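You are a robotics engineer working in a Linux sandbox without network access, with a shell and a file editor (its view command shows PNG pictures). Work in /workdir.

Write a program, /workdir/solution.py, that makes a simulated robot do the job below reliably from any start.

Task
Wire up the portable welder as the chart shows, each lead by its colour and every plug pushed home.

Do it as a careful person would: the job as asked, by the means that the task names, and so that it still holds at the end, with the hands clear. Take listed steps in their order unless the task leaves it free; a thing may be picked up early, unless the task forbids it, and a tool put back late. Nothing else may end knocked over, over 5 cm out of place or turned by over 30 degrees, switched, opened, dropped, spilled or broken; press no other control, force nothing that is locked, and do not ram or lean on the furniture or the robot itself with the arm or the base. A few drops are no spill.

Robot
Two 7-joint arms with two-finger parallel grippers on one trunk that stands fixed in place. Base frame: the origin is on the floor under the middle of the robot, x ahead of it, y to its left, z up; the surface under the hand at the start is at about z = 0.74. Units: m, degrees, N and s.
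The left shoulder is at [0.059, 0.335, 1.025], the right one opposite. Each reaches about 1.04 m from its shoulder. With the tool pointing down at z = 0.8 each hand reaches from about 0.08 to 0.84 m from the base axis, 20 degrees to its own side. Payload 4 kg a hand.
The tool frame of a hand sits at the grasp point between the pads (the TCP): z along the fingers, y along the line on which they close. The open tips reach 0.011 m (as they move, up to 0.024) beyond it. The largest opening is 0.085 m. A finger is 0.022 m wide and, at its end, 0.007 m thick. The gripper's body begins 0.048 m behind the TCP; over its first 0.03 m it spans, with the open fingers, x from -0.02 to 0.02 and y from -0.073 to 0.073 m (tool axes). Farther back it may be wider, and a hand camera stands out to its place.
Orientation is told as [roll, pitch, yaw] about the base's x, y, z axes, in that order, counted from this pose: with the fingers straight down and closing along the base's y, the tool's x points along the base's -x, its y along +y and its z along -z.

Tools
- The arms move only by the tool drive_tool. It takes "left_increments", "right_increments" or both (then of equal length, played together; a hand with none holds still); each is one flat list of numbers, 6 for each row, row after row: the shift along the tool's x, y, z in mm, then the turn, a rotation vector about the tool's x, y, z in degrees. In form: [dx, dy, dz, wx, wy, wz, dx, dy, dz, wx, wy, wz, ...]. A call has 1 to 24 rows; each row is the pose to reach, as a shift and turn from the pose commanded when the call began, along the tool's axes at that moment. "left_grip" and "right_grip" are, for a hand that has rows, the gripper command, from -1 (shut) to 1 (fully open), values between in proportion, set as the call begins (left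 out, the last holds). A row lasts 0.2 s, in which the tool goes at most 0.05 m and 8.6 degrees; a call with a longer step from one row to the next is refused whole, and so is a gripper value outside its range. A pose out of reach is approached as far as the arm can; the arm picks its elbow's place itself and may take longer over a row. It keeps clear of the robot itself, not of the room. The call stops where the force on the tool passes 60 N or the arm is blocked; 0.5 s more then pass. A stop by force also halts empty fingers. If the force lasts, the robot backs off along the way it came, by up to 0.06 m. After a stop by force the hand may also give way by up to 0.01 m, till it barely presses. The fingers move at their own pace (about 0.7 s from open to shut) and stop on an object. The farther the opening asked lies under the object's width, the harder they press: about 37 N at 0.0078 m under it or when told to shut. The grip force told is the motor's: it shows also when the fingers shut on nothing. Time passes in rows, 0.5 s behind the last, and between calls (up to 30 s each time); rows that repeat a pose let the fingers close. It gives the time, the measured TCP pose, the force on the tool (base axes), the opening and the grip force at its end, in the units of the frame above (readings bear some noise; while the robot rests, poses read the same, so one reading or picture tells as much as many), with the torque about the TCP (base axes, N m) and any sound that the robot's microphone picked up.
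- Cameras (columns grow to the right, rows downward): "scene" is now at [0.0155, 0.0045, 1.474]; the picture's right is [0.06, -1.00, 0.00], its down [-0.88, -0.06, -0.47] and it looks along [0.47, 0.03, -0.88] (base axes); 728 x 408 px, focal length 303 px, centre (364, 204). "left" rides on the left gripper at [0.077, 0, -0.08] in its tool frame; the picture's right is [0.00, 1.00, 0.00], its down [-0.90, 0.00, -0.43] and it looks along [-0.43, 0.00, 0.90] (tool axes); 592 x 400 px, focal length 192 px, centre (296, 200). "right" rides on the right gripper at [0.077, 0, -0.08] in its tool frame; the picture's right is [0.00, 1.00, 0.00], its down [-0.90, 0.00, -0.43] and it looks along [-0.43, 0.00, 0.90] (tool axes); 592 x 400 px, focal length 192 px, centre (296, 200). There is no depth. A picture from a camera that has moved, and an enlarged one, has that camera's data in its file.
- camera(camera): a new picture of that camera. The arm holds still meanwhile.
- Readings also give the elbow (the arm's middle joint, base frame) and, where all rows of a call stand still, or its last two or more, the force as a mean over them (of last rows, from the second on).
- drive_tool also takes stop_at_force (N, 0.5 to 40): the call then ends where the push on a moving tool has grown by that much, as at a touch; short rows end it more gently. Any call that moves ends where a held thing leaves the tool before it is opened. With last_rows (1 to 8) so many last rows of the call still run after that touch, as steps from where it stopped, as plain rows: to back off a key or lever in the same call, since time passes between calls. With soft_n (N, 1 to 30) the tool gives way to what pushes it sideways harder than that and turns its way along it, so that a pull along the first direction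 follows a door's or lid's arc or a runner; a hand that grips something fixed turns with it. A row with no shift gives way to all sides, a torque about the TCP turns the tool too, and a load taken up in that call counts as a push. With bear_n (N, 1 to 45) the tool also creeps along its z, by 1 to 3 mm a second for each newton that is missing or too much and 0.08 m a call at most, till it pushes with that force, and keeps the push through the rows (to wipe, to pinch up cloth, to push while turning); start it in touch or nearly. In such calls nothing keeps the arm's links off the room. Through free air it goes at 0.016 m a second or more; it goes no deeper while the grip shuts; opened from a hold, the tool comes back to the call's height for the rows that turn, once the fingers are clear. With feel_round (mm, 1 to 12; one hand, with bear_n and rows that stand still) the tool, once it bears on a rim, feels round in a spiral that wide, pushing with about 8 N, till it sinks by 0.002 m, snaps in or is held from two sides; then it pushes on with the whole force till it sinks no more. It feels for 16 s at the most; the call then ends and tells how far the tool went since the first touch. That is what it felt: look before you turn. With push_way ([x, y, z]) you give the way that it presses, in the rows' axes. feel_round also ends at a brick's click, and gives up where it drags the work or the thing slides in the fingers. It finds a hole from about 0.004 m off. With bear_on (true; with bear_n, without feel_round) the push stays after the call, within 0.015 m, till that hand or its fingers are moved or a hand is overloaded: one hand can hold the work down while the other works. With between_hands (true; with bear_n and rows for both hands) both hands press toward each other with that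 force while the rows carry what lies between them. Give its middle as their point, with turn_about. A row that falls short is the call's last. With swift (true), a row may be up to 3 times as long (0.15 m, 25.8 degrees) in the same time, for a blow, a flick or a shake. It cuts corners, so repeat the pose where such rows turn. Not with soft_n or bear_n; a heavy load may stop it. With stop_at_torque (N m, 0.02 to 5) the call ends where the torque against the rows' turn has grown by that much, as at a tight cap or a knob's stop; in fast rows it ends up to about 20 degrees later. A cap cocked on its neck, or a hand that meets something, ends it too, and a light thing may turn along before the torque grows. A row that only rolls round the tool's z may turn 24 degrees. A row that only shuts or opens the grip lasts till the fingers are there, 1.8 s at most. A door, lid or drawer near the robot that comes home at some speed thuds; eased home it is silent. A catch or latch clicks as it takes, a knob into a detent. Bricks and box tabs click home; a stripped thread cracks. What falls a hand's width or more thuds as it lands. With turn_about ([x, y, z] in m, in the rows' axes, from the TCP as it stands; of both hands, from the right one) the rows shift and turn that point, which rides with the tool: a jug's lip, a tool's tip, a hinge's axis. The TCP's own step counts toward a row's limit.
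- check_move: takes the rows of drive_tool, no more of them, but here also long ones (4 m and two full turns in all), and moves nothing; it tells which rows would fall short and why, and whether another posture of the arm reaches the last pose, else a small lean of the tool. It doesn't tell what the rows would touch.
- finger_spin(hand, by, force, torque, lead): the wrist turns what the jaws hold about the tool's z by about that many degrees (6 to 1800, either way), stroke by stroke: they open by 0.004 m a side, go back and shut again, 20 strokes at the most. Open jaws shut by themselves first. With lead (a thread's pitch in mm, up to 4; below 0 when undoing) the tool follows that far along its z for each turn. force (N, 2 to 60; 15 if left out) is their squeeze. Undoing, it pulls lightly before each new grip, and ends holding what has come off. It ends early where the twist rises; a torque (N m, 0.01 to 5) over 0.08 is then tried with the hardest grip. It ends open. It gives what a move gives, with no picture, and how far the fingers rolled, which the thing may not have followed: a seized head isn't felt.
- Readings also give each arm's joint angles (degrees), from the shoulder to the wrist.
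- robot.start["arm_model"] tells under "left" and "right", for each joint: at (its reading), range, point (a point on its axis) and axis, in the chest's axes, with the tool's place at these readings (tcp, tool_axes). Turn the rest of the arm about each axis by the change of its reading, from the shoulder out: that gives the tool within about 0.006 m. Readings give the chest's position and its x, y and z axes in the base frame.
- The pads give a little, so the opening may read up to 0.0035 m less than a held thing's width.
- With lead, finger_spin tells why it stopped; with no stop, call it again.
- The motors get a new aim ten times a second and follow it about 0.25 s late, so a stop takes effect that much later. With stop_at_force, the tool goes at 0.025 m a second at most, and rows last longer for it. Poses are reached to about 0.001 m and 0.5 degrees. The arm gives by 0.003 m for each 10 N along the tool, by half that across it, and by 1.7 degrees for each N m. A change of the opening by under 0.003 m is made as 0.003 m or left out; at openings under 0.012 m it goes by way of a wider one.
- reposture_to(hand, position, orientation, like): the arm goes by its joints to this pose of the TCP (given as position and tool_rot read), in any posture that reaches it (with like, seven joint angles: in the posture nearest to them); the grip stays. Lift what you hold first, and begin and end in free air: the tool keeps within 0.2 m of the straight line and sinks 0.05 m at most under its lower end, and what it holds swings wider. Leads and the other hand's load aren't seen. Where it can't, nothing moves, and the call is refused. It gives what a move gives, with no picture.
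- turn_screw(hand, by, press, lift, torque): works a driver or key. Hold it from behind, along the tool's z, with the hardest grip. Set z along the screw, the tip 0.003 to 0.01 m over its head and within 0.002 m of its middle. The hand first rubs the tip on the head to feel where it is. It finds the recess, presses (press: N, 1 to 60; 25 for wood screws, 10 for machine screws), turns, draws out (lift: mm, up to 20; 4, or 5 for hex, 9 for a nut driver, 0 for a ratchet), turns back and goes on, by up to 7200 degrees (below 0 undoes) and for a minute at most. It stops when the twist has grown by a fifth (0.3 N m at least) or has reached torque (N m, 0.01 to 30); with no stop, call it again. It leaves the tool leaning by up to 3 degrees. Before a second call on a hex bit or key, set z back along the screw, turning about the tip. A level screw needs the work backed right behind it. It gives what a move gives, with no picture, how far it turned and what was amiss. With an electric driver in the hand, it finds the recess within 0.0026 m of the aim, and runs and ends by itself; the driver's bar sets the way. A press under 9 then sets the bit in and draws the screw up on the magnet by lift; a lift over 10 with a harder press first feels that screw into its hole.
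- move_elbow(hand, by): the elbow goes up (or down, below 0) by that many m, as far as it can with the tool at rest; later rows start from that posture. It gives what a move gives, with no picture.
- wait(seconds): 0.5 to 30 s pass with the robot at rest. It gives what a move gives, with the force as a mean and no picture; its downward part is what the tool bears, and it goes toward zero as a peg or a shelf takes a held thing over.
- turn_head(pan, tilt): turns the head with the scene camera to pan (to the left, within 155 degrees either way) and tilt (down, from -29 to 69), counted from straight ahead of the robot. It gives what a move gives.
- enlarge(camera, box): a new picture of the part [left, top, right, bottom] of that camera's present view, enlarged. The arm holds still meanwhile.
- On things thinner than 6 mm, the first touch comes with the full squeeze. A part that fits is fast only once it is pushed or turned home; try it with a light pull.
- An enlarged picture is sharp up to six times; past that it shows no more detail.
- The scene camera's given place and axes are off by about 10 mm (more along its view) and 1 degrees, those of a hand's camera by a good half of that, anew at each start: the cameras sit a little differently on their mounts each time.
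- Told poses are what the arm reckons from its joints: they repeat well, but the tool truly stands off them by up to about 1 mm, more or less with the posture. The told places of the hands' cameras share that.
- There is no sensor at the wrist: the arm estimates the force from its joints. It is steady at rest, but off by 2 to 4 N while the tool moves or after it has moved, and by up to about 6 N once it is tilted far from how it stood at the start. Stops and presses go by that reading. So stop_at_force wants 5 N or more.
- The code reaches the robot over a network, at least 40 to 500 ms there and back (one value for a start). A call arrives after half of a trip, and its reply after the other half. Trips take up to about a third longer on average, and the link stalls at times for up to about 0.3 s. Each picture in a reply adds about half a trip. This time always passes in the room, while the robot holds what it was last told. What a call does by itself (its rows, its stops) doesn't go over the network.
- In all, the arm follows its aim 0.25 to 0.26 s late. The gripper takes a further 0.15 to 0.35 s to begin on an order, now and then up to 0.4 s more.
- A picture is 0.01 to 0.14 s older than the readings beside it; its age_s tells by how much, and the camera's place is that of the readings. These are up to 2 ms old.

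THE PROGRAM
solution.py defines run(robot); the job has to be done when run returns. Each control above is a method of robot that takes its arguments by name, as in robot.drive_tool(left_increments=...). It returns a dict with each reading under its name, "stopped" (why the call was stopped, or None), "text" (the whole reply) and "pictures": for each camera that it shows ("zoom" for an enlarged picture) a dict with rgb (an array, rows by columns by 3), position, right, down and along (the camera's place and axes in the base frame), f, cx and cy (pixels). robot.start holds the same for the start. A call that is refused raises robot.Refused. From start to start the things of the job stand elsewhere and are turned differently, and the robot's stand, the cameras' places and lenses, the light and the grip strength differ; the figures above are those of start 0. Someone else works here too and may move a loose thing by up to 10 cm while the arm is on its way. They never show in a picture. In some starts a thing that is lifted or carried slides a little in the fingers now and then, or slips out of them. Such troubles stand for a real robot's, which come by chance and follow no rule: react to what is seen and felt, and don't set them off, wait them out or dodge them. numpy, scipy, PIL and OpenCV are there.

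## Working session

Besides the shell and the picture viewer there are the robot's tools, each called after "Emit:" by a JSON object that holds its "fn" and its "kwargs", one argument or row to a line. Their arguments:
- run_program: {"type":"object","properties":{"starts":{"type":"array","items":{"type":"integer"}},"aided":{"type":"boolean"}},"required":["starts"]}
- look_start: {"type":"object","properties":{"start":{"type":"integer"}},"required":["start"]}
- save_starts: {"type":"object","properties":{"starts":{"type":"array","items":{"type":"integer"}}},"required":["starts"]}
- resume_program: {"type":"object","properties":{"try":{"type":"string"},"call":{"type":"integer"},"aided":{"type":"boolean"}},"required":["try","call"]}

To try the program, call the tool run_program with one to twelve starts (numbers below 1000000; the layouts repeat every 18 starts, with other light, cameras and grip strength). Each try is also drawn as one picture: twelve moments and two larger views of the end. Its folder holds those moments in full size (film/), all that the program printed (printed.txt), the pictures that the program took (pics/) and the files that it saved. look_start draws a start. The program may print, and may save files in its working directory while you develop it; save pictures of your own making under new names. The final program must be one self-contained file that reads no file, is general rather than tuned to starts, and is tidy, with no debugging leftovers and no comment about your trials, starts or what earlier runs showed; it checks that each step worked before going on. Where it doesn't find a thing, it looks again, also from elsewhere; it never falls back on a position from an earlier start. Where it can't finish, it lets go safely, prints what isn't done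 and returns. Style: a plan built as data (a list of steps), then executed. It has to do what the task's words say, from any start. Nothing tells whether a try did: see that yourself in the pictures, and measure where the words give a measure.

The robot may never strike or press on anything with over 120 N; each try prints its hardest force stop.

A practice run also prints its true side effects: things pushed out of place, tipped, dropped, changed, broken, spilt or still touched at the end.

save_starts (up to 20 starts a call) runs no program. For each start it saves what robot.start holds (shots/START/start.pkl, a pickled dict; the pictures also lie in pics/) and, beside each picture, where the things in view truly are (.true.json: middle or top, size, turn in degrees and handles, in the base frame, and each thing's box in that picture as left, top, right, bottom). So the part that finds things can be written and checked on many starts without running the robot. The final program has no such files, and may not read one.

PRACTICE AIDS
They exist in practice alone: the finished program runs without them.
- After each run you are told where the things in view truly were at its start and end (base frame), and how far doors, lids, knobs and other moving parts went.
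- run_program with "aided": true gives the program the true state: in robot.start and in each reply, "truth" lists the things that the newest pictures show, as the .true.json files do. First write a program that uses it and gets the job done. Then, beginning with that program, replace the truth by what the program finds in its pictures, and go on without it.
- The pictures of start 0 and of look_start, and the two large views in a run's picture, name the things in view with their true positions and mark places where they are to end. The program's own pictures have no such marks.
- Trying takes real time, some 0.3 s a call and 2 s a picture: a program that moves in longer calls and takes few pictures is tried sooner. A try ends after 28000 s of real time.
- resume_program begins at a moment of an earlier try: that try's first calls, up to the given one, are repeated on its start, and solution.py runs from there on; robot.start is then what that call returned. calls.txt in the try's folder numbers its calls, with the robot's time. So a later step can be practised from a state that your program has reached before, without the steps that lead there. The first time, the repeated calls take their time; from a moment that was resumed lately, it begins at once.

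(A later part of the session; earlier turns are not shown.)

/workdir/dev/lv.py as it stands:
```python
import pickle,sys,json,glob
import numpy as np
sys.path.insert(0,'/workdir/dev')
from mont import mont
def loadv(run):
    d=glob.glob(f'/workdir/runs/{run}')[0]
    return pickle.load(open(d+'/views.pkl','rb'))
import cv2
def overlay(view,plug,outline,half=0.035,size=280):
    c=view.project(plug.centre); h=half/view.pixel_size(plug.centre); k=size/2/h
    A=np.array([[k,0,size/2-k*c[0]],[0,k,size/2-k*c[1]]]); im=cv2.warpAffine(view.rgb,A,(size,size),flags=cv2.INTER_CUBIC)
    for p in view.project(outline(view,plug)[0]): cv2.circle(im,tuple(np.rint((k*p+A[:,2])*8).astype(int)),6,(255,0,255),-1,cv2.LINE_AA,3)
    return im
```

```bash
cd /workdir/dev; cat p2c.py p2b.py; sed -n 270,290p p5.py
```

```text
# ---------------------------------------------------------------- cords

def trace_cord(views, plug, table):
    """Points CORD_STEP apart, from the plug's middle along its cord for as far as the pictures show that."""
    maps = [cv2.GaussianBlur(view.strands(plug.colour), (0, 0), 1.0) for view in views]
    random, count = np.random.default_rng(0), 900
    paths, scores = plug.at(-np.arange(0, BODY_L / 2 + BOOT_L + 0.001, CORD_STEP))[None], np.zeros(1)
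    best = (0.0, paths[0])
    for _ in range(round(CORD_L / CORD_STEP) - 1):
        parents = np.arange(count) % len(paths)
        last, way = paths[parents, -1], unit(paths[parents, -1] - paths[parents, -2])
        points = last + CORD_STEP * unit(way + random.normal(0, 0.22, (count, 3)))
        points[:, 2] = np.maximum(points[:, 2], table + CORD_R)
        pixels = [view.project(points) for view in views]
        seen = np.sort([view.read(at, image) * view.inside(at) for view, at, image in zip(views, pixels, maps)], axis=0)
        bend, aloft = np.linalg.norm(unit(points - last) - way, axis=1), np.minimum((points[:, 2] - table) / 0.012, 1)
        scores = scores[parents] + np.sqrt(seen[-1] * seen[-2]) + 0.3 * seen.sum(0) - 0.35 - 1.5 * bend ** 2 - 0.15 * aloft
        order = np.argsort(-scores)
        kept = order[np.sort(np.unique(np.rint(points[order] / 0.0012), axis=0, return_index=True)[1])[:80]]
        paths, scores = np.concatenate([paths[parents[kept]], points[kept, None]], 1), scores[kept]
        if scores[0] > best[0]:
            best = (scores[0], paths[0])
        elif scores[0] < best[0] - 4:
            break
    return best[1]


def finely(cords):
    """Points along the cords, a quarter of a step apart."""
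    return np.concatenate([np.zeros((0, 3))] + [np.linspace(c[:-1], c[1:], 4, endpoint=False).reshape(-1, 3) for c in cords])


def lies_on(view, cords, upper, lower):
    """Whether the lead of the upper colour is the one that shows where the two cross."""
    points, others = finely(cords[upper]), finely(cords[lower])
    crossings = points[(cdist(view.project(points), view.project(others)) < 1.0).any(1)]
    return (view.sample(view.strands(upper), crossings) - view.sample(view.strands(lower), crossings)).sum() > 0.5


# ---------------------------------------------------------------- the bench

def nearest_point(rays):
    """The point nearest to the rays (place, way), and its greatest distance from one of them."""
    flats = [np.eye(3) - np.outer(way, way) for _, way in rays]
    point = np.linalg.lstsq(sum(flats), sum(flat @ place for flat, (place, _) in zip(flats, rays)), rcond=None)[0]
    return point, max(np.linalg.norm(flat @ (point - place)) for flat, (place, _) in zip(flats, rays))


def device_sockets(views, row, table):
    """Sockets off the welder that two cameras or more see: a list of (place, [(view, pixel)])."""
    middle = np.r_[row.mean(0)[:2], table + SOCKET_HEIGHT["stylus"]]
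    seen = [(view, view.project(place)) for view in views for place in find_sockets(view, middle, 0.16, 0.45, 20)]
    seen = [(view, pixel) for view, pixel in seen
            if np.linalg.norm(view.at_height(pixel, row[0, 2]) - row, axis=1).min() > 0.01]
    groups = []
    for (a, at_a), (b, at_b) in combinations(seen, 2):
        place, miss = nearest_point([a.ray(at_a), b.ray(at_b)])
        if a.camera != b.camera and miss < 0.004 and abs(place[2] - middle[2]) < 0.02:
            group = [(view, pixel) for view, pixel in seen
                     if np.linalg.norm(view.project(place) - pixel) * view.pixel_size(place) < 0.005]
            groups.append((nearest_point([view.ray(pixel) for view, pixel in group])[0], group))
    kept = []
    for place, group in sorted(groups, key=lambda g: -len(g[1])):
        if all(np.linalg.norm(place - other) > 0.04 for other, _ in kept):
            kept.append((place, group))
    return kept


def name_devices(found, table):
    """Which socket is whose: told by its height, and the earth block from the stylus stand by its copper plate."""
    def copper(place, group):
        shares = []
        for view, _ in group:
            plate = view.project(plane_grid(np.r_[place[:2], table + 0.012] + [0.02, 0, 0], 0.05, 0.035, 0.004))
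            hue, saturation, _ = cv2.split(cv2.cvtColor(view.read(plate), cv2.COLOR_RGB2HSV))
            shares.append(np.mean((np.abs(hue - 20) < 14) & (saturation > 0.45)))
        return np.mean(shares)

    names = list(PIN_L)
    cost = np.array([[abs(place[2] - table - SOCKET_HEIGHT[name]) / 0.006 + ((copper(place, group) > 0.2) != (name == "earth"))
                      for place, group in found] for name in names]).reshape(len(names), -1)
    return {names[i]: found[k] for i, k in zip(*linear_sum_assignment(np.minimum(cost, 1.0))) if cost[i, k] < 1}


def row_yaw(row):
    return np.arctan2(*(row[0] - row[-1])[1::-1]) - np.pi / 2


def device_yaw(views, device, socket, near):
    """The way, near the given one, in which the edges of the device's top run back from its front."""
    front, back, _, half, height = BLOCKS[device][0]
    yaws, scores = near + rad(np.arange(-45, 46, 2)), []
    for yaw in yaws:
        ahead, aside = level(yaw), level(yaw + np.pi / 2)
        top = socket + UP * (height - SOCKET_HEIGHT[device])
        edges = [(top + s * half * aside + np.outer(np.linspace(front, back, 14), ahead), aside) for s in (-1, 1)]
        edges += [(top + x * ahead + np.outer(np.linspace(-half, half, 14), aside), ahead) for x in (front, back)]
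        score = 0.0
        for view in views:
            for line, normal in edges:
                pixels = view.project(line + np.multiply.outer([-0.004, -0.002, 0, 0.002, 0.004], normal)[:, None])
                shade = np.log(view.read(pixels) + 25)
                steps = np.clip(shade[2:] - shade[:-2], -0.25, 0.25) * view.inside(pixels[2])[:, None]
                score += np.linalg.norm(steps.mean(1), axis=-1).max()
        scores.append(score)
    return yaws[np.argmax(scores)]


def read_chart(view):
    """The chart as {colour: (number of the welder's socket from the left, device)}, or None."""
    _, saturation, value = cv2.split(cv2.cvtColor(cv2.blur(view.rgb, (3, 3)).astype(np.float32), cv2.COLOR_RGB2HSV))
    paper = cv2.blur(((saturation < 0.45) & (value > 0.62 * np.percentile(value, 95))).astype(np.float32), (41, 41))
    ends = {}
    for colour in HUE:
        pixels = [p for p in view.blobs(colour)[0] if paper[int(p[1]), int(p[0])] > 0.3][:6]
        ends[colour] = [(a, b) for a, b in permutations(pixels, 2) if b[1] - a[1] > 25]
    best = (0.08, None)
    for choice in product(*ends.values()):
        dots = np.array(choice)
        orders = np.argsort(dots[..., 0], axis=0)
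        rows = [dots[orders[:, k], k] for k in (0, 1)]
        uneven = max(np.abs(r - np.linspace(r[0], r[3], 4)).max() / (np.linalg.norm(r[3] - r[0]) + 1e-6) for r in rows)
        if uneven < best[0]:
            ranks = np.argsort(orders, axis=0)
            best = (uneven, {colour: (int(top), CHART_DEVICES[bottom]) for colour, (top, bottom) in zip(ends, ranks)})
    return best[1]


class Bench:
    """What is known of the table and of the things on it. A socket is named (device, number from the left).

    Of the filled sockets, the plugs in the doubtful ones may not be home, and those in the unheard ones have not snapped.
    """

    def __init__(self, table, sockets, yaws):
        self.table, self.sockets, self.yaws = table, sockets, yaws
        self.filled, self.loose, self.cords = {}, [], {}
        self.failures, self.pinches = [], []
        self.doubtful, self.unheard = set(), set()

    def middle(self, device):
        return np.mean([place for (name, _), place in self.sockets.items() if name == device], axis=0)

    def row(self):
        """A point on the table in the middle of the devices' row, and the way that they face away from."""
        places = [self.middle(device) for device in BLOCKS]
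        return np.r_[np.median(places, axis=0)[:2], self.table], np.median(list(self.yaws.values()))

    def seated(self, socket, colour):
        return Plug(colour, self.sockets[socket] + UP * BODY_L / 2, -UP)

    def other_cords(self, colour):
        return finely(cord for other, cords in self.cords.items() if other != colour for cord in cords)

    def device_room(self, points):
        """How far the points are from the devices and the chart."""
        room = np.full(points.shape[:-1], np.inf)
        for device, blocks in BLOCKS.items():
            local = (points - np.r_[self.middle(device)[:2], self.table]) @ turn(UP * self.yaws[device])
            for front, back, right, left, height in blocks:
                out = np.maximum([front, right, -height] - local, local - [back, left, height])
                room = np.minimum(room, np.linalg.norm(np.maximum(out, 0), axis=-1) + np.minimum(out.max(-1), 0))
        return room

    def room(self, points, but=None):
        """How far the points are from the devices, the chart and the plugs other than but."""
        room = self.device_room(points)
        for plug in [self.seated(*item) for item in self.filled.items()] + [p for p in self.loose if p is not but]:
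            along = np.clip((points - plug.centre) @ plug.way, -0.016, 0.016)
            room = np.minimum(room, np.linalg.norm(points - plug.at(along), axis=-1) - BODY_R)
        return room


def standing_plug(views, plug):
    """An upright plug near this one, fitted to the pictures that show it; and how many of them agree with it."""
    near = [view for view in views if resemblance(view, plug.colour, plug.centre[None], plug.way[None])[0] > 0.1]
    plug, shares = fit_plug(near, plug, spread=(np.eye(3) / 0.003, np.eye(3) / 0.02))
    return plug, np.sum(shares > 0.5)


def signs_of(views, bench, socket, reach):
    """Where, within reach of its known place, the socket or the plug in it shows: rows of a place and its votes."""
    known = bench.sockets[socket]
    if socket in bench.filled:
        colour, grid = bench.filled[socket], plane_grid(known, reach, reach, 0.002)
        votes = sum(view.coloured(grid + UP * height, colour) for view in views for height in (0.007, 0.014, 0.021))
        votes = cv2.GaussianBlur(votes, (0, 0), 2.0)
        peaks = grid[(votes == cv2.dilate(votes, np.ones((11, 11)))) & (votes > 3.5)]
        fits = [standing_plug(views, Plug(colour, peak + UP * BODY_L / 2, -UP)) for peak in peaks]
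        signs = [(*plug.centre[:2], known[2], count) for plug, count in fits if abs(plug.at(BODY_L / 2)[2] - known[2]) < 0.004]
    else:
        rings = [ring for view in views for ring in find_sockets(view, known, reach, reach, 10)]
        signs = [(*ring, np.sum(np.linalg.norm(rings - ring, axis=1) < 0.003)) for ring in rings]
    others = [place for other, place in bench.sockets.items() if other[0] != socket[0]]
    signs = np.reshape(signs, (-1, 4))
    return signs[(signs[:, 3] > 0) & (cdist(signs[:, :3], others) > 0.02).all(1)]


def find_again(views, bench, device):
    """Look for the device by its sockets and the plugs in them. Tells whether it has moved, and notes where to."""
    sockets = [socket for socket in bench.sockets if socket[0] == device]
    known = np.array([bench.sockets[socket] for socket in sockets])
    yaws = rad(np.arange(-40, 40.1, 0.5)) if len(sockets) > 1 else np.zeros(1)
    for reach in (0.008, 0.13):
        signs = [signs_of(views, bench, socket, reach) for socket in sockets]
        tried = [known[None]] + [sign[:3] + (known - known[i]) @ turn(-yaws[:, None] * UP) for i in range(len(sockets)) for sign in signs[i]]
        tried = np.concatenate(tried)
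        support = np.stack([(np.minimum(rows[:, 3], 2) * np.exp(-(cdist(tried[:, i], rows[:, :3]) / 0.004) ** 2)).max(1, initial=0)
                            for i, rows in enumerate(signs)], 1)
        moved = np.linalg.norm(tried - known, axis=2).max(1)
        best = np.argmax(np.sqrt(support).sum(1) - 2 * moved)
        if support[best].min() > 0.5:
            break
    if moved[best] < 0.002 or support[best].sum() < (0.7 if moved[best] < 0.012 else 1.3) * np.sqrt(len(sockets)):
        return False
    bench.sockets.update(zip(sockets, tried[best]))
    bench.yaws[device] = row_yaw(tried[best]) if len(sockets) > 1 else device_yaw(views, device, tried[best, 0], bench.yaws[device])
    return True


def shows_hole(view, place):
    """Whether the socket is plainly empty: a dark hole in a washer that is clear all round."""
    centre, circle = ring_centre(view, place), np.array([level(bearing) for bearing in BEARINGS])
    if centre is None:
        return False
    hole, washer = (view.read(view.project(centre + radius * circle)) for radius in (0.001, 0.0075))
    dim, middling, bright = np.percentile(washer.min(-1), (20, 50, 80))
    return hole.max(-1).mean() < 0.6 * middling and dim > 0.66 * bright


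def has_come_out(views, bench, socket):
    """Whether the socket shows its hole again or, if its plug never snapped, just no longer shows that."""
    place = bench.sockets[socket]
    seen = [view.coloured(place + np.outer([0.007, 0.014, 0.021], UP), bench.filled[socket]).mean() for view in views]
    return shows_hole(views[0], place) or (socket in bench.unheard and np.median(seen) < 0.2)


def stands_in(plug, place):
    """Whether the plug's pin is in the socket at that place."""
    along = (place - plug.centre) @ plug.way
    return plug.way[2] < -0.9 and 0.008 < along < 0.035 and np.linalg.norm(plug.at(along) - place) < 0.005


def stands_proud(views, bench, socket):
    plug, agreeing = standing_plug(views, bench.seated(socket, bench.filled[socket]))
    return agreeing > 1 and plug.at(BODY_L / 2)[2] > bench.table + SOCKET_HEIGHT[socket[0]] + 0.0022


def caught_cord(views, place):
    """For each of the BEARINGS, from 0 to 1, how clearly a cord runs past the pin on that side of the socket."""
    out, along = np.array([level(bearing) for bearing in BEARINGS]), np.array([[-1], [1]]) * np.linspace(0.008, 0.017, 5)
    scores = []
    for bend in (-20, 0, 20):
        points = (place + UP * CORD_R + out[:, None, None] * (PIN_R + CORD_R + bend * along[..., None] ** 2)
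                  + np.cross(UP, out)[:, None, None] * along[..., None])
        for colour in HUE:
            seen = np.sort([view.coloured(points, colour) for view in views], axis=0)[-3:].mean((0, 3))
            scores.append(np.sqrt(seen.prod(1)))
    return np.max(scores, axis=0)
        if stopped or push[2] > 2:
            arm.shift(UP * (0.0007 + 0.0003 * max(push[2], 0)))
        pose = arm.pose
        if arm.move(opening=0.0):
            arm.move(opening=grasp.opening)
            raise Trouble("the fingers met something as they shut")
        note("grip", style=grasp.style, width=1000 * arm.reading("gripper_width"), force=arm.reading("grasp_force"))
        return pose

    def take(self, arm, grasp):
        """Grip the plug. Gives its pose in the tool frame."""
        held = grasp.plug.seen_from(self.shut_on(arm, grasp))
        if not arm.holds_plug:
            arm.move(opening=grasp.opening)
            raise Trouble("the fingers did not shut cleanly on the plug")
        self.bench.loose = [plug for plug in self.bench.loose if plug.colour != held.colour]
        return Plug(held.colour, held.centre * [1, 0, 1], unit(held.way * [1, 0, 1]))

    def look_in_hand(self, arm, held, pin):
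        """Where the plug now sits between the pads."""
        if not arm.holds_plug:
```

```bash
cd /workdir/dev; cat p2.py p3.py
```

```text
# ---------------------------------------------------------------- plugs

FRONT = 15


@dataclass
class Plug:
    """The middle of a plug's body and the way that its pin points."""
    colour: str
    centre: np.ndarray
    way: np.ndarray

    def at(self, along):
        return self.centre + np.multiply.outer(along, self.way)

    def seen_from(self, pose):
        return Plug(self.colour, (self.centre - pose[0]) @ pose[1], self.way @ pose[1])

    def carried_to(self, pose):
        return Plug(self.colour, pose[0] + pose[1] @ self.centre, pose[1] @ self.way)


def across(way):
    """Two unit vectors at right angles to way and to each other; the first is level."""
    first = unit(np.cross(way, UP) + [0.0, 1e-9, 0.0])
    return first, np.cross(way, first)


def resemblance(view, colour, centres, ways):
    """For many poses, how well a plug's body and boot would explain the picture: up to 1."""
    sight = unit(centres - view.pose()[0])
    side = unit(np.cross(ways, sight))
    ahead, end_on = np.cross(sight, side), np.abs((ways * sight).sum(-1))[:, None]
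    half, cap = BODY_L / 2 * np.sqrt(1.0001 - end_on ** 2), BODY_R * end_on

    def mean(spots):
        """Each spot: so many half lengths, end caps and millimetres ahead, and so many millimetres aside."""
        halves, caps, more, aside = np.array(spots).T
        along = halves * half + caps * cap + 0.001 * more
        points = centres[:, None] + along[..., None] * ahead[:, None] + 0.001 * aside[:, None] * side[:, None]
        return view.coloured(points, colour).mean(1)

    body = mean([(s, 0.6 * s, -2 * s, t) for s in (-1, -0.4, 0.4, 1) for t in (-4.8, 0, 4.8)])
    boot = mean([(-1, -1, more, 0) for more in (-1, -4, -7)])
    beside = np.sort([mean([(s, 0, 0, t) for s in (-0.9, 0, 0.9)]) for t in (-10, 10)], axis=0)
    before = mean([(1, 1, 3, 0), (1, 0.7, 3, -5), (1, 0.7, 3, 5)])
    behind = mean([(-1, -0.5, -4, t) for t in (-6.5, 6.5)])
    return body * (0.7 + 0.3 * boot) - 0.8 * beside[0] - 0.2 * beside[1] - 0.7 * before - 0.4 * behind


def agreement(views, colour, centres, ways):
    """The resemblance over several pictures; the best two count most, as others may be blocked."""
    scores = -np.sort(-np.clip([resemblance(view, colour, centres, ways) for view in views], 0, 1), axis=0)
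    return scores[0] if len(views) == 1 else (scores[0] + scores[1]) / 2 + 0.25 * scores[2:3].sum(0)


def search_pose(views, plug, reach, swing, settle):
    """The pose near that of plug which agrees best with the pictures, and its score.

    settle turns tried centres and ways into possible ones, and gives a bonus for each.
    """
    random, centres, ways = np.random.default_rng(0), plug.centre[None], plug.way[None]
    for shrink, count in ((1.0, 2000), (0.5, 800), (0.25, 600), (0.12, 400)):
        parents = random.integers(len(centres), size=count)
        centres, ways, bonus = settle(centres[parents] + random.normal(0, reach * shrink, (count, 3)),
                                      unit(ways[parents] + random.normal(0, min(swing, 0.6) * shrink if shrink < 1 else swing, (count, 3))))
        scores = agreement(views, plug.colour, centres, ways)
        best = np.argsort(-scores - bonus)[:20]
        centres, ways = centres[best], ways[best]
    return Plug(plug.colour, centres[0], ways[0]), scores[best[0]] + min(bonus[best[0]], 0)


def in_the_open(table, others):
    """For search_pose: no plug is inside the table or another plug, and many lie flat."""
    def settle(centres, ways):
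        flat = (np.arange(len(ways)) % 2 == 0) & (centres[:, 2] < table + 0.018)
        ways[flat] = unit(ways[flat] * [1, 1, 0])
        lowest = table + BODY_L / 2 * np.abs(ways[:, 2]) + BODY_R * np.sqrt(1.0001 - ways[:, 2] ** 2)
        centres[:, 2] = np.where(flat, lowest, np.maximum(centres[:, 2], lowest))
        taken = np.reshape([other.at(np.linspace(-0.012, 0.012, 7)) for other in others], (-1, 3))
        gaps = [cdist(centres + along * ways, taken).min(1, initial=1) for along in (-0.008, 0, 0.008)]
        return centres, ways, 0.05 * flat - 150 * np.maximum(0.0125 - np.min(gaps, axis=0), 0)
    return settle


def plug_shape(pin=None):
    """The edges by which a plug is known: arcs (place, radius, rounding, angles) and flanks (places, radii).

    Without a pin it is the coloured part's outline, of which the first FRONT points are the body's front.
    With a pin's length it is what the hand's camera sees of a plug between the pads.
    """
    back, boot = -BODY_L / 2, np.linspace(0.6, 0.95, 3)
    arcs = [(BODY_L / 2 - ROUNDING, BODY_R, ROUNDING, np.linspace(20, 160, FRONT))]
    flanks = [(back - BOOT_L * boot, np.interp(boot, (0, 1), BOOT_R))]
    if pin is None:
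        return (arcs + [(back + ROUNDING, BODY_R, ROUNDING, -np.r_[10:41:10, 140:171:10])],
                flanks + [(np.linspace(-0.012, 0.012, 10), np.full(10, BODY_R))])
    arcs += [(back + ROUNDING, BODY_R, ROUNDING, -np.r_[30:51:10, 130:151:10]),
             (back, BOOT_R[0], 0.0, np.linspace(20, 160, 6)), (back - BOOT_L, BOOT_R[1], 0.0, np.linspace(20, 160, 6))]
    if pin > BODY_L:
        arcs.append((BODY_L / 2 + pin - ROUNDING, PIN_R, ROUNDING, np.linspace(45, 135, 7)))
    return arcs, flanks + [(np.linspace(0.009, 0.013, 5), np.full(5, BODY_R))]


def outline(view, centres, ways, shape):
    """For many poses, points on the edges of the plug's shape and their outward normals in the picture."""
    (eye, axes), centres, ways = view.pose(), centres[:, None], ways[:, None]
    side = unit(np.cross(ways, centres - eye))
    near, points, normals = np.cross(ways, side), [], []
    for along, radius, rounding, degrees in shape[0]:
        middle, angles = centres + along * ways, rad(degrees)[:, None]
        radial = np.cos(angles) * side + np.sin(angles) * near * np.sign(((middle - eye) * ways).sum(-1, keepdims=True))
        ring = middle + (radius - rounding) * radial
        out = unit(np.cross(np.cross(ways, radial), ring - eye))
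        normals.append(out * np.sign((out * radial).sum(-1, keepdims=True)))
        points.append(ring + rounding * normals[-1])
    for (along, radii), sign in product(shape[1], (-1, 1)):
        lean = np.clip(radii[:, None] / np.abs(((centres - eye) * near).sum(-1, keepdims=True)), 0, 0.9)
        out = sign * np.sqrt(1 - lean ** 2) * side + lean * near
        points.append(centres + along[:, None] * ways + radii[:, None] * out)
        normals.append(out - np.polyfit(along, radii, 1)[0] * ways)
    return np.concatenate(points, 1), unit(np.concatenate(normals, 1) @ axes[:, :2])


def edge_support(view, centres, ways, shape, blur):
    """For many poses, the share of the shape's edges that run along edges in the picture."""
    points, normals = outline(view, centres, ways, shape)
    field = view.read(view.project(points), view.edges(blur))
    along = (field[..., 0] + 1j * field[..., 1]) * (normals[..., 0] - 1j * normals[..., 1]) ** 2
    return np.minimum(along.real, 1).mean(1)


def edge_offsets(view, colour, pixels, normals, reach):
    """How far along each normal the plug's edge lies, in pixels, and whether there is one.

    The front arc mirrors its surroundings, so it need not show the plug's colour.
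    """
    steps = np.arange(-round(2 * reach) - 6, round(2 * reach) + 7) / 2
    lines = pixels[:, None] + steps[:, None] * normals[:, None]
    profile, like = view.read(lines), view.read(lines, view.likeness(colour))
    slope = np.linalg.norm(profile[:, 7:-5] - profile[:, 5:-7], axis=-1)
    outside = np.minimum(like[:, 12:], like[:, 9:-3])
    drop = np.clip(np.maximum(like[:, :-12], like[:, 3:-9]) - outside, 0, 1)
    drop[:FRONT] = np.maximum(drop, 0.6 * (1 - outside))[:FRONT]
    merit = slope * drop * np.exp(-0.5 * (steps[6:-6] / reach) ** 2)
    rows, best = np.arange(len(lines)), np.clip(merit.argmax(1), 1, slope.shape[1] - 2)
    low, middle, high = (slope[rows, best + k] for k in (-1, 0, 1))
    between_steps = np.clip(0.5 * (high - low) / np.maximum(2 * middle - low - high, 1e-3), -1, 1)
    return steps[6:-6][best] + between_steps / 2, (drop[rows, best] > 0.35) & (middle > 4) & view.inside(pixels)


def fit_plug(views, plug, spread, expected=None, reach=0.004):
    """Fit the plug's outline to the edges in the pictures. Gives it, and each picture's share of matched outline.

    spread, in the base frame, is how far the centre and the way may stray from the expected plug: two 3 x 3
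    matrices that turn a difference into standard deviations.
    """
    expected = expected or plug
    for reach in np.geomspace(reach, 0.0006, 7):
        swings = np.array(across(plug.way))
        rows = [np.c_[spread[0], np.zeros((3, 2))], np.c_[np.zeros((3, 3)), spread[1] @ np.cross(swings, plug.way).T]]
        misses, shares = [spread[0] @ (expected.centre - plug.centre), spread[1] @ (expected.way - plug.way)], []
        for view in views:
            points, normals = (part[0] for part in outline(view, plug.centre[None], plug.way[None], plug_shape()))
            pixels, size = view.project(points), view.pixel_size(plug.centre)
            offsets, found = edge_offsets(view, plug.colour, pixels, normals, max(reach / size, 1.5))
            moves = list(np.eye(3)) + [np.cross(swing, points - plug.centre) for swing in swings]
            slopes = np.stack([((view.project(points + 1e-5 * m) - pixels) * normals).sum(1) / 1e-5 for m in moves], 1)
            weight = found / (1 + (offsets / max(0.4 * reach / size, 0.8)) ** 2) / (1.0 + 0.0002 / size)
            rows.append(slopes * weight[:, None])
            misses.append(offsets * weight)
            shares.append(np.mean(found & (np.abs(offsets) < 0.8 + 0.0004 / size)))
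        step = np.linalg.lstsq(np.concatenate(rows), np.concatenate(misses), rcond=None)[0]
        plug = Plug(plug.colour, plug.centre + step[:3], turn(step[3:] @ swings) @ plug.way)
    return plug, np.array(shares)


def fit_held(view, pose, held, pin, trust):
    """The pose between the pads, in the tool frame, of a plug last known as held; and how well it fits.

    trust is the weight of the plug's colour, against its edges, in the rough search.
    """
    random, slant, shape = np.random.default_rng(0), np.arctan2(-held.way[0], held.way[2]), plug_shape(pin)
    sight = unit((held.centre - (view.pose()[0] - pose[0]) @ pose[1]) * [1, 0, 1])
    basis, best = np.array([np.cross(sight, [0, 1, 0]), [0, 1, 0], sight]), np.zeros((1, 5))
    stages = [(1, 5, 6000), (0.4, 5, 3000), (0.2, 2.5, 2000), (0.08, 2.5, 1500)] + [(0.03, 0, 800)] * 4
    for shrink, blur, count in stages:
        noise = random.normal(size=(count, 5)) * shrink * [0.005, 0.001, 0.004, 0.4, 0.08]
        one, other = best[random.integers(len(best), size=(2, count))]
        tried = one + noise + (blur == 0) * random.normal(size=(count, 1)) * (one - other)
        centres = pose[0] + (held.centre + tried[:, :3] @ basis) @ pose[1].T
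        ways = unit(np.c_[-np.sin(slant + tried[:, 3]), held.way[1] + tried[:, 4], np.cos(slant + tried[:, 3])]) @ pose[1].T
        support = edge_support(view, centres, ways, shape, blur)
        coloured = trust * resemblance(view, held.colour, centres, ways) if blur else 0
        order = np.argsort(0.004 * np.log1p((tried / [0.003, 0.002, 0.002, 0.15, 0.02]) ** 2).sum(1) - support - coloured)[:40]
        best = tried[order]
    return Plug(held.colour, centres[order[0]], ways[order[0]]).seen_from(pose), support[order[0]]


def in_line(view, a, b):
    return np.linalg.norm(view.project(a.centre) - view.project(b.centre)) * view.pixel_size(a.centre) < 0.009


def find_plugs(views, colour, table, known=()):
    """The plugs of that colour, other than the known ones, that two pictures or more show; the clearest first."""
    heights, spots = table + BODY_R + np.arange(0, 0.14, 0.003), []
    for view in views:
        for pixel, width in zip(*view.blobs(colour)):
            line = view.at_height(pixel, heights[:, None])
            if 0.0033 < width * view.pixel_size(line[0]) < 0.016:
                cross = 0.003 * np.vstack([np.eye(3), -np.eye(3)])
                votes = sum(v.coloured(line[:, None] + cross, colour).mean(1) for v in views if v is not view)
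                best = np.argmax(votes - 2 * (heights - table))
                if votes[best] > 0.6 and all(np.linalg.norm(line[best] - spot) > 0.005 for _, spot in spots):
                    spots.append((votes[best], line[best]))
    found = list(known)

    def search(spot, reach):
        return search_pose(views, Plug(colour, spot, UP), reach, 9.0, in_the_open(table, found))

    rough, tried = [search(spot, 0.006) for _, spot in sorted(spots, key=lambda s: -s[0])[:16]], [plug.centre for plug in known]
    while rough and len(found) < 2:
        plug, score = rough.pop(np.argmax([score for _, score in rough]))
        if score > 0.55 and all(np.linalg.norm(plug.centre - centre) > 0.011 for centre in tried):
            tried.append(plug.centre)
            near = [view for view in views if resemblance(view, colour, plug.centre[None], plug.way[None])[0] > 0.2
                    and not any(in_line(view, plug, other) for other in found)]
            plug, shares = fit_plug(near, plug, spread=(np.eye(3) / 0.002, np.eye(3) / 0.1))
            if np.sort(shares)[-2:].sum() > 1.0:
                found.append(plug)
                rough = [(other, score) for other, score in rough if np.linalg.norm(other.centre - plug.centre) > 0.02]
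                rough += [search(plug.centre + side * 0.015 * across(plug.way)[0], 0.008) for side in (-1, 1)]
    return found[len(known):]


# ---------------------------------------------------------------- the robot

class Arm:
    """One arm's readings and moves. A pose is a pair: the TCP's position and the tool's axes."""

    def __init__(self, rig, name):
        self.rig, self.name, self.side = rig, name, SIDE[name]
        start = rig.robot.start
        self.chain = Chain(start["arm_model"][name], np.array(start["chest position"]))
        self.shoulder = self.chain.points[1]
        (place, camera_axes), (position, axes) = View(start["pictures"][name], name, rig.mounts).told, self.pose
        self.seat = axes.T @ (place - position), axes.T @ camera_axes

    def reading(self, name):
        return np.array(self.rig.state[f"{self.name}_{name}"])

    @property
    def pose(self):
        axes = Rot.from_euler("xyz", self.reading("tool_rot"), degrees=True).as_matrix() @ TOOL_DOWN
        return set_right((self.reading("position"), axes), self.hinges, self.rig.mounts[self.name][6:])

    @property
    def hinges(self):
        return np.array(self.chain.forward(self.joints[None])[2:])[:, 0]

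    @property
    def joints(self):
        return rad(self.reading("joint angles"))

    @property
    def holds_plug(self):
        return 0.0105 < self.reading("gripper_width") < 0.016

    def pose_in(self, view):
        """The tool's pose at the moment of a picture of its own camera."""
        place, axes = set_right(view.told, view.hinges, self.rig.mounts[self.name][6:])
        return place - axes @ self.seat[1].T @ self.seat[0], axes @ self.seat[1].T

    def rows(self, base, poses):
        rows = [np.r_[1000 * base[1].T @ (p - base[0]), Rot.from_matrix(base[1].T @ axes).as_rotvec(degrees=True)]
                for p, axes in poses]
        return {f"{self.name}_increments": np.ravel(rows).tolist()}

    def move(self, *waypoints, opening=None, step=0.04, swing=8.0, rest=2, **options):
        """Go through the waypoints in straight lines. Gives why the robot stopped, or None."""
        poses = [self.pose]
        for waypoint in waypoints:
            poses += between(poses[-1], waypoint, step, swing)
        poses += poses[-1:] * rest
        if opening is not None:
            options[f"{self.name}_grip"] = float(np.clip(2 * opening / 0.085 - 1, -1, 1))
        for first in range(1, len(poses), 24):
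            stopped = self.rig.call("drive_tool", **self.rows(poses[first - 1], poses[first:first + 24]), **options)
            if stopped:
                return stopped
        return None

    def shift(self, by, **options):
        position, axes = self.pose
        return self.move((position + by, axes), **options)

    def go(self, *waypoints, **options):
        """A move through free air, which has to arrive."""
        stopped = self.move(*waypoints, **options)
        if stopped or not self.is_at(waypoints[-1]):
            raise Trouble(f"the {self.name} hand did not get where it was sent: {stopped or 'it fell short'}")

    def settle(self, pose, **options):
        """Move to the pose, and make up for it if the hand stops more than a millimetre or so off."""
        if not self.move(pose, **options) and not self.is_at(pose, 0.0015):
            self.move(pose, **options)

    def is_at(self, pose, within=0.006):
        position, axes = self.pose
        return np.linalg.norm(position - pose[0]) < within and Rot.from_matrix(axes.T @ pose[1]).magnitude() < rad(3)

    def can_go(self, *waypoints):
        poses = [self.pose]
        for waypoint in waypoints:
            poses += between(poses[-1], waypoint, 1.0, 60.0)
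        try:
            return "fall short" not in self.rig.robot.check_move(**self.rows(poses[0], poses[1:]))["text"]
        except self.rig.robot.Refused:
            return False

    def reposture(self, pose, like):
        """Go to the pose by the joints, in the posture nearest to like. Tells whether it got there."""
        orientation = Rot.from_matrix(pose[1] @ TOOL_DOWN).as_euler("xyz", degrees=True)
        try:
            self.rig.call("reposture_to", hand=self.name, position=pose[0].tolist(), orientation=orientation.tolist(),
                          like=np.degrees(like).tolist())
        except Trouble:
            return False
        return self.is_at(pose)


class Rig:
    """The robot as a whole: its newest readings, its arms and its cameras."""

    def __init__(self, robot):
        self.robot, self.state, self.heard = robot, robot.start, ""
        self.mounts = {camera: 0 * MOUNT_SPREAD for camera in ("scene",) + HANDS}
        self.scene = robot.start["pictures"]["scene"]
        self.arms = {name: Arm(self, name) for name in HANDS}

    def call(self, tool, **arguments):
        try:
            self.state = getattr(self.robot, tool)(**arguments)
        except self.robot.Refused as refusal:
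            raise Trouble(f"{tool} was refused: {refusal}") from refusal
        self.heard += " " + str(self.state.get("heard", ""))
        return self.state["stopped"]

    @property
    def snapped(self):
        return "snap" in self.heard

    def turn_head(self, pan, tilt):
        self.call("turn_head", pan=pan, tilt=tilt)
        self.scene = self.robot.camera(camera="scene")["pictures"]["scene"]

    def look(self, camera, point, focal):
        """A new picture round the point, enlarged to about that focal length in pixels."""
        whole = View(self.scene if camera == "scene" else self.robot.start["pictures"][camera], camera, self.mounts)
        hinges = whole.hinges
        if camera != "scene":
            arm = self.arms[camera]
            (position, axes), hinges = arm.pose, arm.hinges
            whole.told = position + axes @ arm.seat[0], axes @ arm.seat[1]
        size = np.array(whole.rgb.shape[1::-1], float)
        half = size / 2 / np.clip(focal / whole.f, 1.05, 6.0)
        middle = np.clip(whole.project(np.asarray(point)), half, size - half)
        box = np.round(np.r_[middle - half, middle + half]).astype(int).tolist()
        return View(self.robot.enlarge(camera=camera, box=box)["pictures"]["zoom"], camera, self.mounts, hinges)
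```

```bash
cd /workdir; ls runs | tail -12; ls runs/059_start140 runs/059_start140/film; cat dev/x11.py; cat dev/off.py; cat dev/res.py; sed -n 1,75p dev/p1.py
```

```text
058_start122
058_start127
058_start132
058_start135
058_start140
058_start149
058_start38
059_start101
059_start102
059_start103
059_start104
059_start140
runs/059_start140:
calls.log
calls.txt
film
film.png
log.txt
pics
printed.txt
solution.py
views.pkl

runs/059_start140/film:
00_0s.png
01_48s.png
02_74s.png
03_127s.png
04_191s.png
05_242s.png
06_348s.png
07_443s.png
08_616s.png
09_847s.png
10_946s.png
11_1085s.png
# practice harness: lets the plug fall at chosen moments, to try the recovery
_cnt=dict(n=0); _lih=Job.look_in_hand; _take=Job.take
def _take2(self,arm,grasp):
    _cnt['n']+=1; _cnt['k']=0; return _take(self,arm,grasp)
Job.take=_take2
def _lih2(self,arm,held,pin):
    _cnt['k']+=1; seed=int(abs(self.rig.robot.start['right_position'][0]*1e4))
    if _cnt['n'] in (2,4,7,9) and _cnt['k']==1+(seed+_cnt['n'])%3:
        note('DROP',k=_cnt['k'],colour=held.colour,at=held.carried_to(arm.pose).centre); arm.move(opening=0.03); arm.move(opening=0.0)
    return _lih(self,arm,held,pin)
Job.look_in_hand=_lih2
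# offline helpers: bench + arms from a saved survey
import sys,time
from sh import *
class FakeArm:
    def __init__(s,st,name):
        s.name,s.side=name,SIDE[name]; s.chain=Chain(st['arm_model'][name],np.array(st['chest position'])); s.shoulder=s.chain.points[1]
def survey_of(name,k,refind=False):
    V=loadv(name); S=[i for i,v in enumerate(V) if v['by']=='survey' and v['cam']=='scene']; i=S[int(k)]
    views=[mkview(v) for v in V[i:i+3]]; b0=V[i]['bench']; b=Bench(b0['table'],dict(b0['sockets']),dict(b0['yaws'])); b.filled=dict(b0['filled'])
    if refind:
        for d in BLOCKS:
            t=time.time(); old=b.middle(d),b.yaws[d]
            if find_again(views,b,d) or time.time()-t>0.8: print('   ',name,k,d,'moved',(1000*(b.middle(d)-old[0])).round(1),np.degrees(b.yaws[d]-old[1]).round(1),f'{time.time()-t:.1f}s')
    for colour in HUE:
        seated=[b.seated(s,colour) for s,o in b.filled.items() if o==colour]
        loose=find_plugs(views,colour,b.table,seated)[:2-len(seated)] if len(seated)<2 else []
        b.loose+=loose; b.cords[colour]=[trace_cord(views,p,b.table) for p in seated+loose]
    st=pickle.load(open(f"../shots/{int(name.split('start')[1])%18}/start.pkl",'rb'))
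    return views,b,[FakeArm(st,h) for h in HANDS],len(S)

# practice harness: rebuild the job's state from a saved survey, for resume_program
def revive(robot,name,k,survey=True):
    V=_pk.load(open(f'/workdir/runs/{name}/views.pkl','rb')); i=[i for i,v in enumerate(V) if v['by']=='survey' and v['cam']=='scene'][k]
    now=robot.start
    class P:
        start=_pk.load(open(f"/workdir/shots/{int(name.split('start')[1])%18}/start.pkl",'rb'))
        def __getattr__(s,a): return getattr(robot,a)
    job=Job(P()); rig=job.rig; rig.mounts.update(V[i]['mounts'])
    for h,a in rig.arms.items(): a.seat=V[i]['seat'][h]
    rig.state=robot.wait(seconds=0.5); rig.scene=robot.camera(camera='scene')['pictures']['scene']
    b0=V[i]['bench']; job.bench=Bench(b0['table'],dict(b0['sockets']),dict(b0['yaws'])); job.bench.filled=dict(b0['filled'])
    job.chart={'blue':(0,'lens'),'yellow':(1,'battery'),'green':(2,'earth'),'red':(3,'stylus')}
    if survey: job.survey()
    return job

def at_press(robot,name):
    """state right after line_up of that run (resumed there)"""
    V=_pk.load(open(f'/workdir/runs/{name}/views.pkl','rb')); now=robot.start['time_s']
    v=[v for v in V if v['by']=='look_in_hand' and v['t']<now+0.05][-1]
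    class P:
        start=_pk.load(open(f"/workdir/shots/{int(name.split('start')[1])%18}/start.pkl",'rb'))
        def __getattr__(s,a): return getattr(robot,a)
    job=Job(P()); rig=job.rig; rig.mounts.update(v['mounts'])
    for h,a in rig.arms.items(): a.seat=v['seat'][h]
    rig.state=robot.start
    b0=v['bench']; job.bench=Bench(b0['table'],dict(b0['sockets']),dict(b0['yaws'])); job.bench.filled=dict(b0['filled'])
    job.chart={'blue':(0,'lens'),'yellow':(1,'battery'),'green':(2,'earth'),'red':(3,'stylus')}
    arm=rig.arms[v['cam']]; w=View(v,v['cam'],rig.mounts,v['hinges'])
    held=Plug(*v['show'][0][1]).seen_from(arm.pose_in(w))
    socket=min(job.bench.sockets,key=lambda s:np.linalg.norm(job.bench.sockets[s]-held.carried_to(arm.pose).centre))
    return job,arm,held,socket,PIN_L[job.chart[held.colour][1]]
"""Wire up the portable welder: both plugs of each lead go into the sockets that the chart gives for its colour.

A plug is taken from above, across its body, and turned pin down so that the hand's camera looks
over it at the socket. The cameras are first calibrated on the sockets themselves.
"""
from contextlib import suppress
from dataclasses import dataclass
from itertools import combinations, islice, permutations, product

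import cv2
import numpy as np
from scipy.ndimage import gaussian_filter
from scipy.optimize import least_squares, linear_sum_assignment
from scipy.spatial.distance import cdist
from scipy.spatial.transform import Rotation as Rot

UP = np.array([0.0, 0.0, 1.0])
TOOL_DOWN = np.diag([-1.0, 1.0, -1.0])
HANDS = ("left", "right")
SIDE = {"left": 1.0, "right": -1.0}
ROUGH_TABLE = 0.74
rad = np.radians

# Plugs: a cylindrical body with a tapered boot behind it and a pin in front.
BODY_R, BODY_L, ROUNDING, PIN_R = 0.00685, 0.028, 0.001, 0.0029
BOOT_L, BOOT_R = 0.010, (0.004, 0.0027)
CORD_L, CORD_R, CORD_STEP = 0.42, 0.002, 0.006
PIN_L = {"battery": 0.0095, "lens": 0.0095, "stylus": 0.0297, "earth": 0.0297}
HUE = {"red": 0.0, "yellow": 45.0, "green": 127.0, "blue": 220.0}

# Devices: the sockets' height, and blocks (front, back, right, left, height) about the sockets' middle.
# The welder's further blocks are its knob and the chart that stands behind it.
SOCKET_HEIGHT = {"welder": 0.0728, "battery": 0.0506, "lens": 0.0288, "stylus": 0.0408, "earth": 0.0408}
SOCKET_PITCH = 0.042
HOLE, WASHER = (0.0015, 0.0058), (0.008, 0.012)
CHART_DEVICES = ("battery", "lens", "stylus", "earth")
BLOCKS = {
    "welder": [(-0.028, 0.083, -0.092, 0.092, 0.072), (-0.042, 0.0, -0.066, -0.034, 0.048), (0.135, 0.30, -0.22, 0.22, 0.27)],
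    "battery": [(-0.025, 0.086, -0.036, 0.036, 0.050)],
    "lens": [(-0.025, 0.086, -0.036, 0.036, 0.028), (0.045, 0.090, -0.038, 0.038, 0.110)],
    "stylus": [(-0.025, 0.086, -0.036, 0.036, 0.040), (0.035, 0.088, -0.038, 0.038, 0.115)],
    "earth": [(-0.026, 0.085, -0.036, 0.036, 0.014), (-0.020, 0.020, -0.020, 0.020, 0.040)],
}

# The hand, in its tool frame: how far the pads reach and half their width; the arm's resting posture.
PAD_END, PAD_HALF = 0.024, 0.011
LIFT, CLEAR, ATTEMPTS = 0.09, 0.33, 8
PUSH, TUG, PUSH_STEP, CREEP = 26, 8, 0.0025, 0.25
ROLLS = (0, 8, -8, 16, -16, 30, -30, 50, -50, 75, -75, 105, -105, 140, -140, 180)
BEARINGS = rad(np.arange(0, 360, 15))
TRUNK_GAP = 0.12
PARKED = rad([-36, 10, 0, 90, -8, 85, -52])

# How far a camera's place and turn, and the readings of the joints that carry it, may be off.
MOUNT_SPREAD = np.repeat([0.010, 0.015, 0.002], [3, 3, 7])
# From where each hand looks at the welder to calibrate its camera: offset, camera azimuth and tilt.
CALIBRATION_POSES = [((-0.03, 0, 0.17), 90, 0), ((-0.09, 0, 0.16), 0, 0), ((-0.03, 0, 0.16), -80, 0), ((-0.13, 0, 0.11), -20, 45)]


class Trouble(Exception):
    """A step could not be done this time."""


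# ---------------------------------------------------------------- geometry

def unit(v):
    return v / np.maximum(np.linalg.norm(v, axis=-1, keepdims=True), 1e-12)


def level(azimuth):
    return np.array([np.cos(azimuth), np.sin(azimuth), 0.0])


def turn(rotvec):
    return Rot.from_rotvec(rotvec).as_matrix()
```

View /workdir/runs/059_start140/film/11_1085s.png

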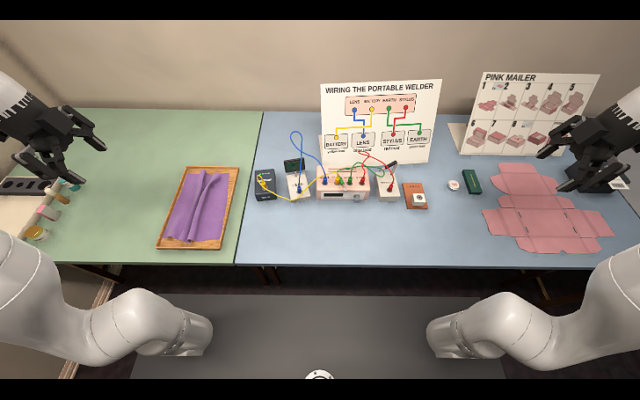

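```bash
cd /workdir/dev; cat ../runs/059_start140/printed.txt | cut -c1-150 | head -40; echo; cat ../runs/059_start101/printed.txt | cut -c1-150| head -40; cat mv.py; cat sh.py; cat dbg.py
```

```text
yellow lead: the plug has left the fingers
green lead: the plug has left the fingers
green lead: no loose plug is to be seen
green lead: it is not where it was seen
green lead: no loose plug is to be seen
green lead: no way found to take a plug
green lead: no way found to take a plug
green lead: no way found to take a plug
connect: the green lead is not connected after 8 attempts
red lead: the plug has left the fingers
blue lead: the plug has left the fingers
green lead: no loose plug is to be seen
green lead: no way found to take a plug
green lead: no loose plug is to be seen
green lead: no way found to take a plug
green lead: no loose plug is to be seen
green lead: no way found to take a plug
green lead: it is not where it was seen
green lead: no loose plug is to be seen
connect: the green lead is not connected after 8 attempts
Not done: the green plug is not in the earth's socket

green lead: the plug has left the fingers
yellow lead: the plug has left the fingers
yellow lead: no way found to take a plug
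yellow lead: it is not where it was seen
yellow lead: no way found to take a plug
yellow lead: it is not where it was seen
yellow lead: no way found to take a plug
connect: the yellow lead is not connected after 8 attempts
red lead: the plug has left the fingers
red lead: no way found to take a plug
blue lead: the plug has left the fingers
yellow lead: no loose plug is to be seen
yellow lead: no way found to take a plug
yellow lead: it is not where it was seen
yellow lead: no loose plug is to be seen
yellow lead: it is not where it was seen
yellow lead: the plug is not where it was seen
yellow lead: no way found to take a plug
yellow lead: no way found to take a plug
connect: the yellow lead is not connected after 8 attempts
Not done: the yellow plug is not in the battery's socket
# mv.py cols scale RUN:n,n RUN:n ...
from sh import *
ims=[];tags=[]
for a in sys.argv[3:]:
    name,sel=a.split(':'); V=loadv(name)
    for n in [n for a in sel.split(',') for n in range(int(a.split('-')[0]),int(a.split('-')[-1])+1) if n<len(V)]:
        ims.append(drawn(V[n])); tags.append(f"{name[4:]} {n} {V[n]['by']} {V[n]['t']:.0f}")
mont(ims,cols=int(sys.argv[1]),scale=float(sys.argv[2]),tags=tags)
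# usage: sh.py RUN numbers(a-b,c) cols scale  -> views with overlays
from lv import *
exec(open('/workdir/dev/lib.py').read())
PIN=dict(red=.03,green=.03,blue=.0095,yellow=.0095)
def mkview(v,mounts=None): return View(v,v['cam'],mounts or v['mounts'],v['hinges'])
def pose_of(v,mounts=None):
    seat=v['seat'][v['cam']]; w=mkview(v,mounts); P,R=set_right(w.told,w.hinges,w.mounts[v['cam']][6:]); axes=R@seat[1].T; return P-axes@seat[0],axes
def drawn(v):
    w=mkview(v); im=v['rgb'].copy()
    for tag,p in v.get('show',[]):
        if p:
            for q in w.project(outline(w,p[1][None],p[2][None],plug_shape(PIN[p[0]] if tag=='held' else None))[0][0]): cv2.circle(im,tuple(np.rint(q*8).astype(int)),10,(255,0,255),-1,cv2.LINE_AA,3)
    if v['by']=='survey' and 0:
        pass
    return im
if __name__=='__main__':
    V=loadv(sys.argv[1]); ns=[n for a in sys.argv[2].split(',') for n in range(int(a.split('-')[0]),int(a.split('-')[-1])+1) if n<len(V)]
    mont([drawn(V[n]) for n in ns],cols=int(sys.argv[3]),scale=float(sys.argv[4]),tags=[f"{n} {V[n]['by']}" for n in ns])


import pickle as _pk, sys as _sys, traceback as _tb
_V=[];_SH=[];_LOG=open('log.txt','w');_RIG=[]
_look=Rig.look
def _look2(self,camera,point,focal):
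    got={}
    class _R:
        def __getattr__(_,k): return getattr(rb,k)
        def enlarge(_,**k): got['r']=rb.enlarge(**k); return got['r']
    rb=self.robot; self.robot=_R()
    try: v=_look(self,camera,point,focal)
    finally: self.robot=rb
    v.number=len(_V)
    _V.append(dict(rgb=v.rgb,cam=camera,f=v.f,cx=v.centre[0]+.5,cy=v.centre[1]+.5,position=v.told[0],right=v.told[1][:,0],down=v.told[1][:,1],along=v.told[1][:,2],hinges=v.hinges,point=np.array(point),by=_sys._getframe(1).f_code.co_name,t=self.state['time_s'],mounts={k:m.copy() for k,m in self.mounts.items()},state={k:x for k,x in self.state.items() if k not in('pictures','arm_model','text')},seat={k:a.seat for k,a in self.arms.items()},bench=_bench(),truth=got['r'].get('truth')))
    return v
Rig.look=_look2
_JOB=[]
_ji=Job.__init__
def _ji2(self,robot): _ji(self,robot); _JOB.append(self)
Job.__init__=_ji2
def _bench():
    b=_JOB[-1].bench if _JOB else None
    return b and dict(table=b.table,sockets=dict(b.sockets),yaws=dict(b.yaws),filled=dict(b.filled),loose=[(p.colour,p.centre,p.way) for p in b.loose])
def _f(x):
    if isinstance(x,np.ndarray) and x.ndim: return '['+' '.join(_f(y) for y in x)+']'
    if isinstance(x,(float,np.floating,np.ndarray)): return ('%.3f' if abs(x)<1 else '%.1f' if abs(x)<30 else '%.0f')%x
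    return str(x)
def note(tag,show=None,peek=None,**k):
    if peek:
        r=peek.rig; p=peek.pose[0]+peek.pose[1]@[-0.02,0,0.022]; tag+=f' #{len(_V)}'
        r.look(peek.name,p,420); r.look('left' if peek.name=='right' else 'right',p,1150)
    if show:
        v,p=show; _V[v.number].setdefault('show',[]).append((tag,p and (p.colour,p.centre,p.way))); tag+=f' #{v.number}'
    _LOG.write(f"{_JOB[-1].rig.state['time_s']:.0f} {tag} "+' '.join(f'{a}={_f(b)}' for a,b in k.items())+'\n'); _LOG.flush()
_print=print
def print(*a): _print(*a); note('PRINT '+' '.join(map(str,a)))
_run=run
def run(robot):
    try: _run(robot)
    except Exception: _LOG.write(_tb.format_exc()); raise
    finally: _pk.dump(_V,open('views.pkl','wb')); _LOG.flush()
_CL=open('calls.log','w'); _call=Rig.call; _N=[0]
def _call2(self,tool,**k):
    hand=k.get('hand') or ('left' if 'left_increments' in k else 'right'); a=self.arms[hand]; p0,R0=a.pose
    st=_call(self,tool,**k); s=self.state; fr=_sys._getframe(1); names=[]
    while fr and len(names)<5: names.append(fr.f_code.co_name); fr=fr.f_back
    by=[n for n in names if n not in('move','go','shift','reposture')][0]
    inc=np.array(k.get(hand+'_increments',[0]*6)).reshape(-1,6)
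    _CL.write(f"{s['time_s']:.1f} {by} {tool[:5]} {hand[0]} n{len(inc)} cmd={_f(np.round(R0@inc[-1,:3],1))} got={_f(np.round(1000*(a.pose[0]-p0),1))} F={s[hand+'_ft_force']} T={s[hand+'_wrist_torque']} w={1000*s[hand+'_gripper_width']:.1f} p={_f(a.pose[0])} q={_f(np.degrees(a.joints))} {s.get('heard','')} {(st or '')[:90]}\n".replace('00 ',' ').replace('00]',']')); _CL.flush()
    return st
Rig.call=_call2
```

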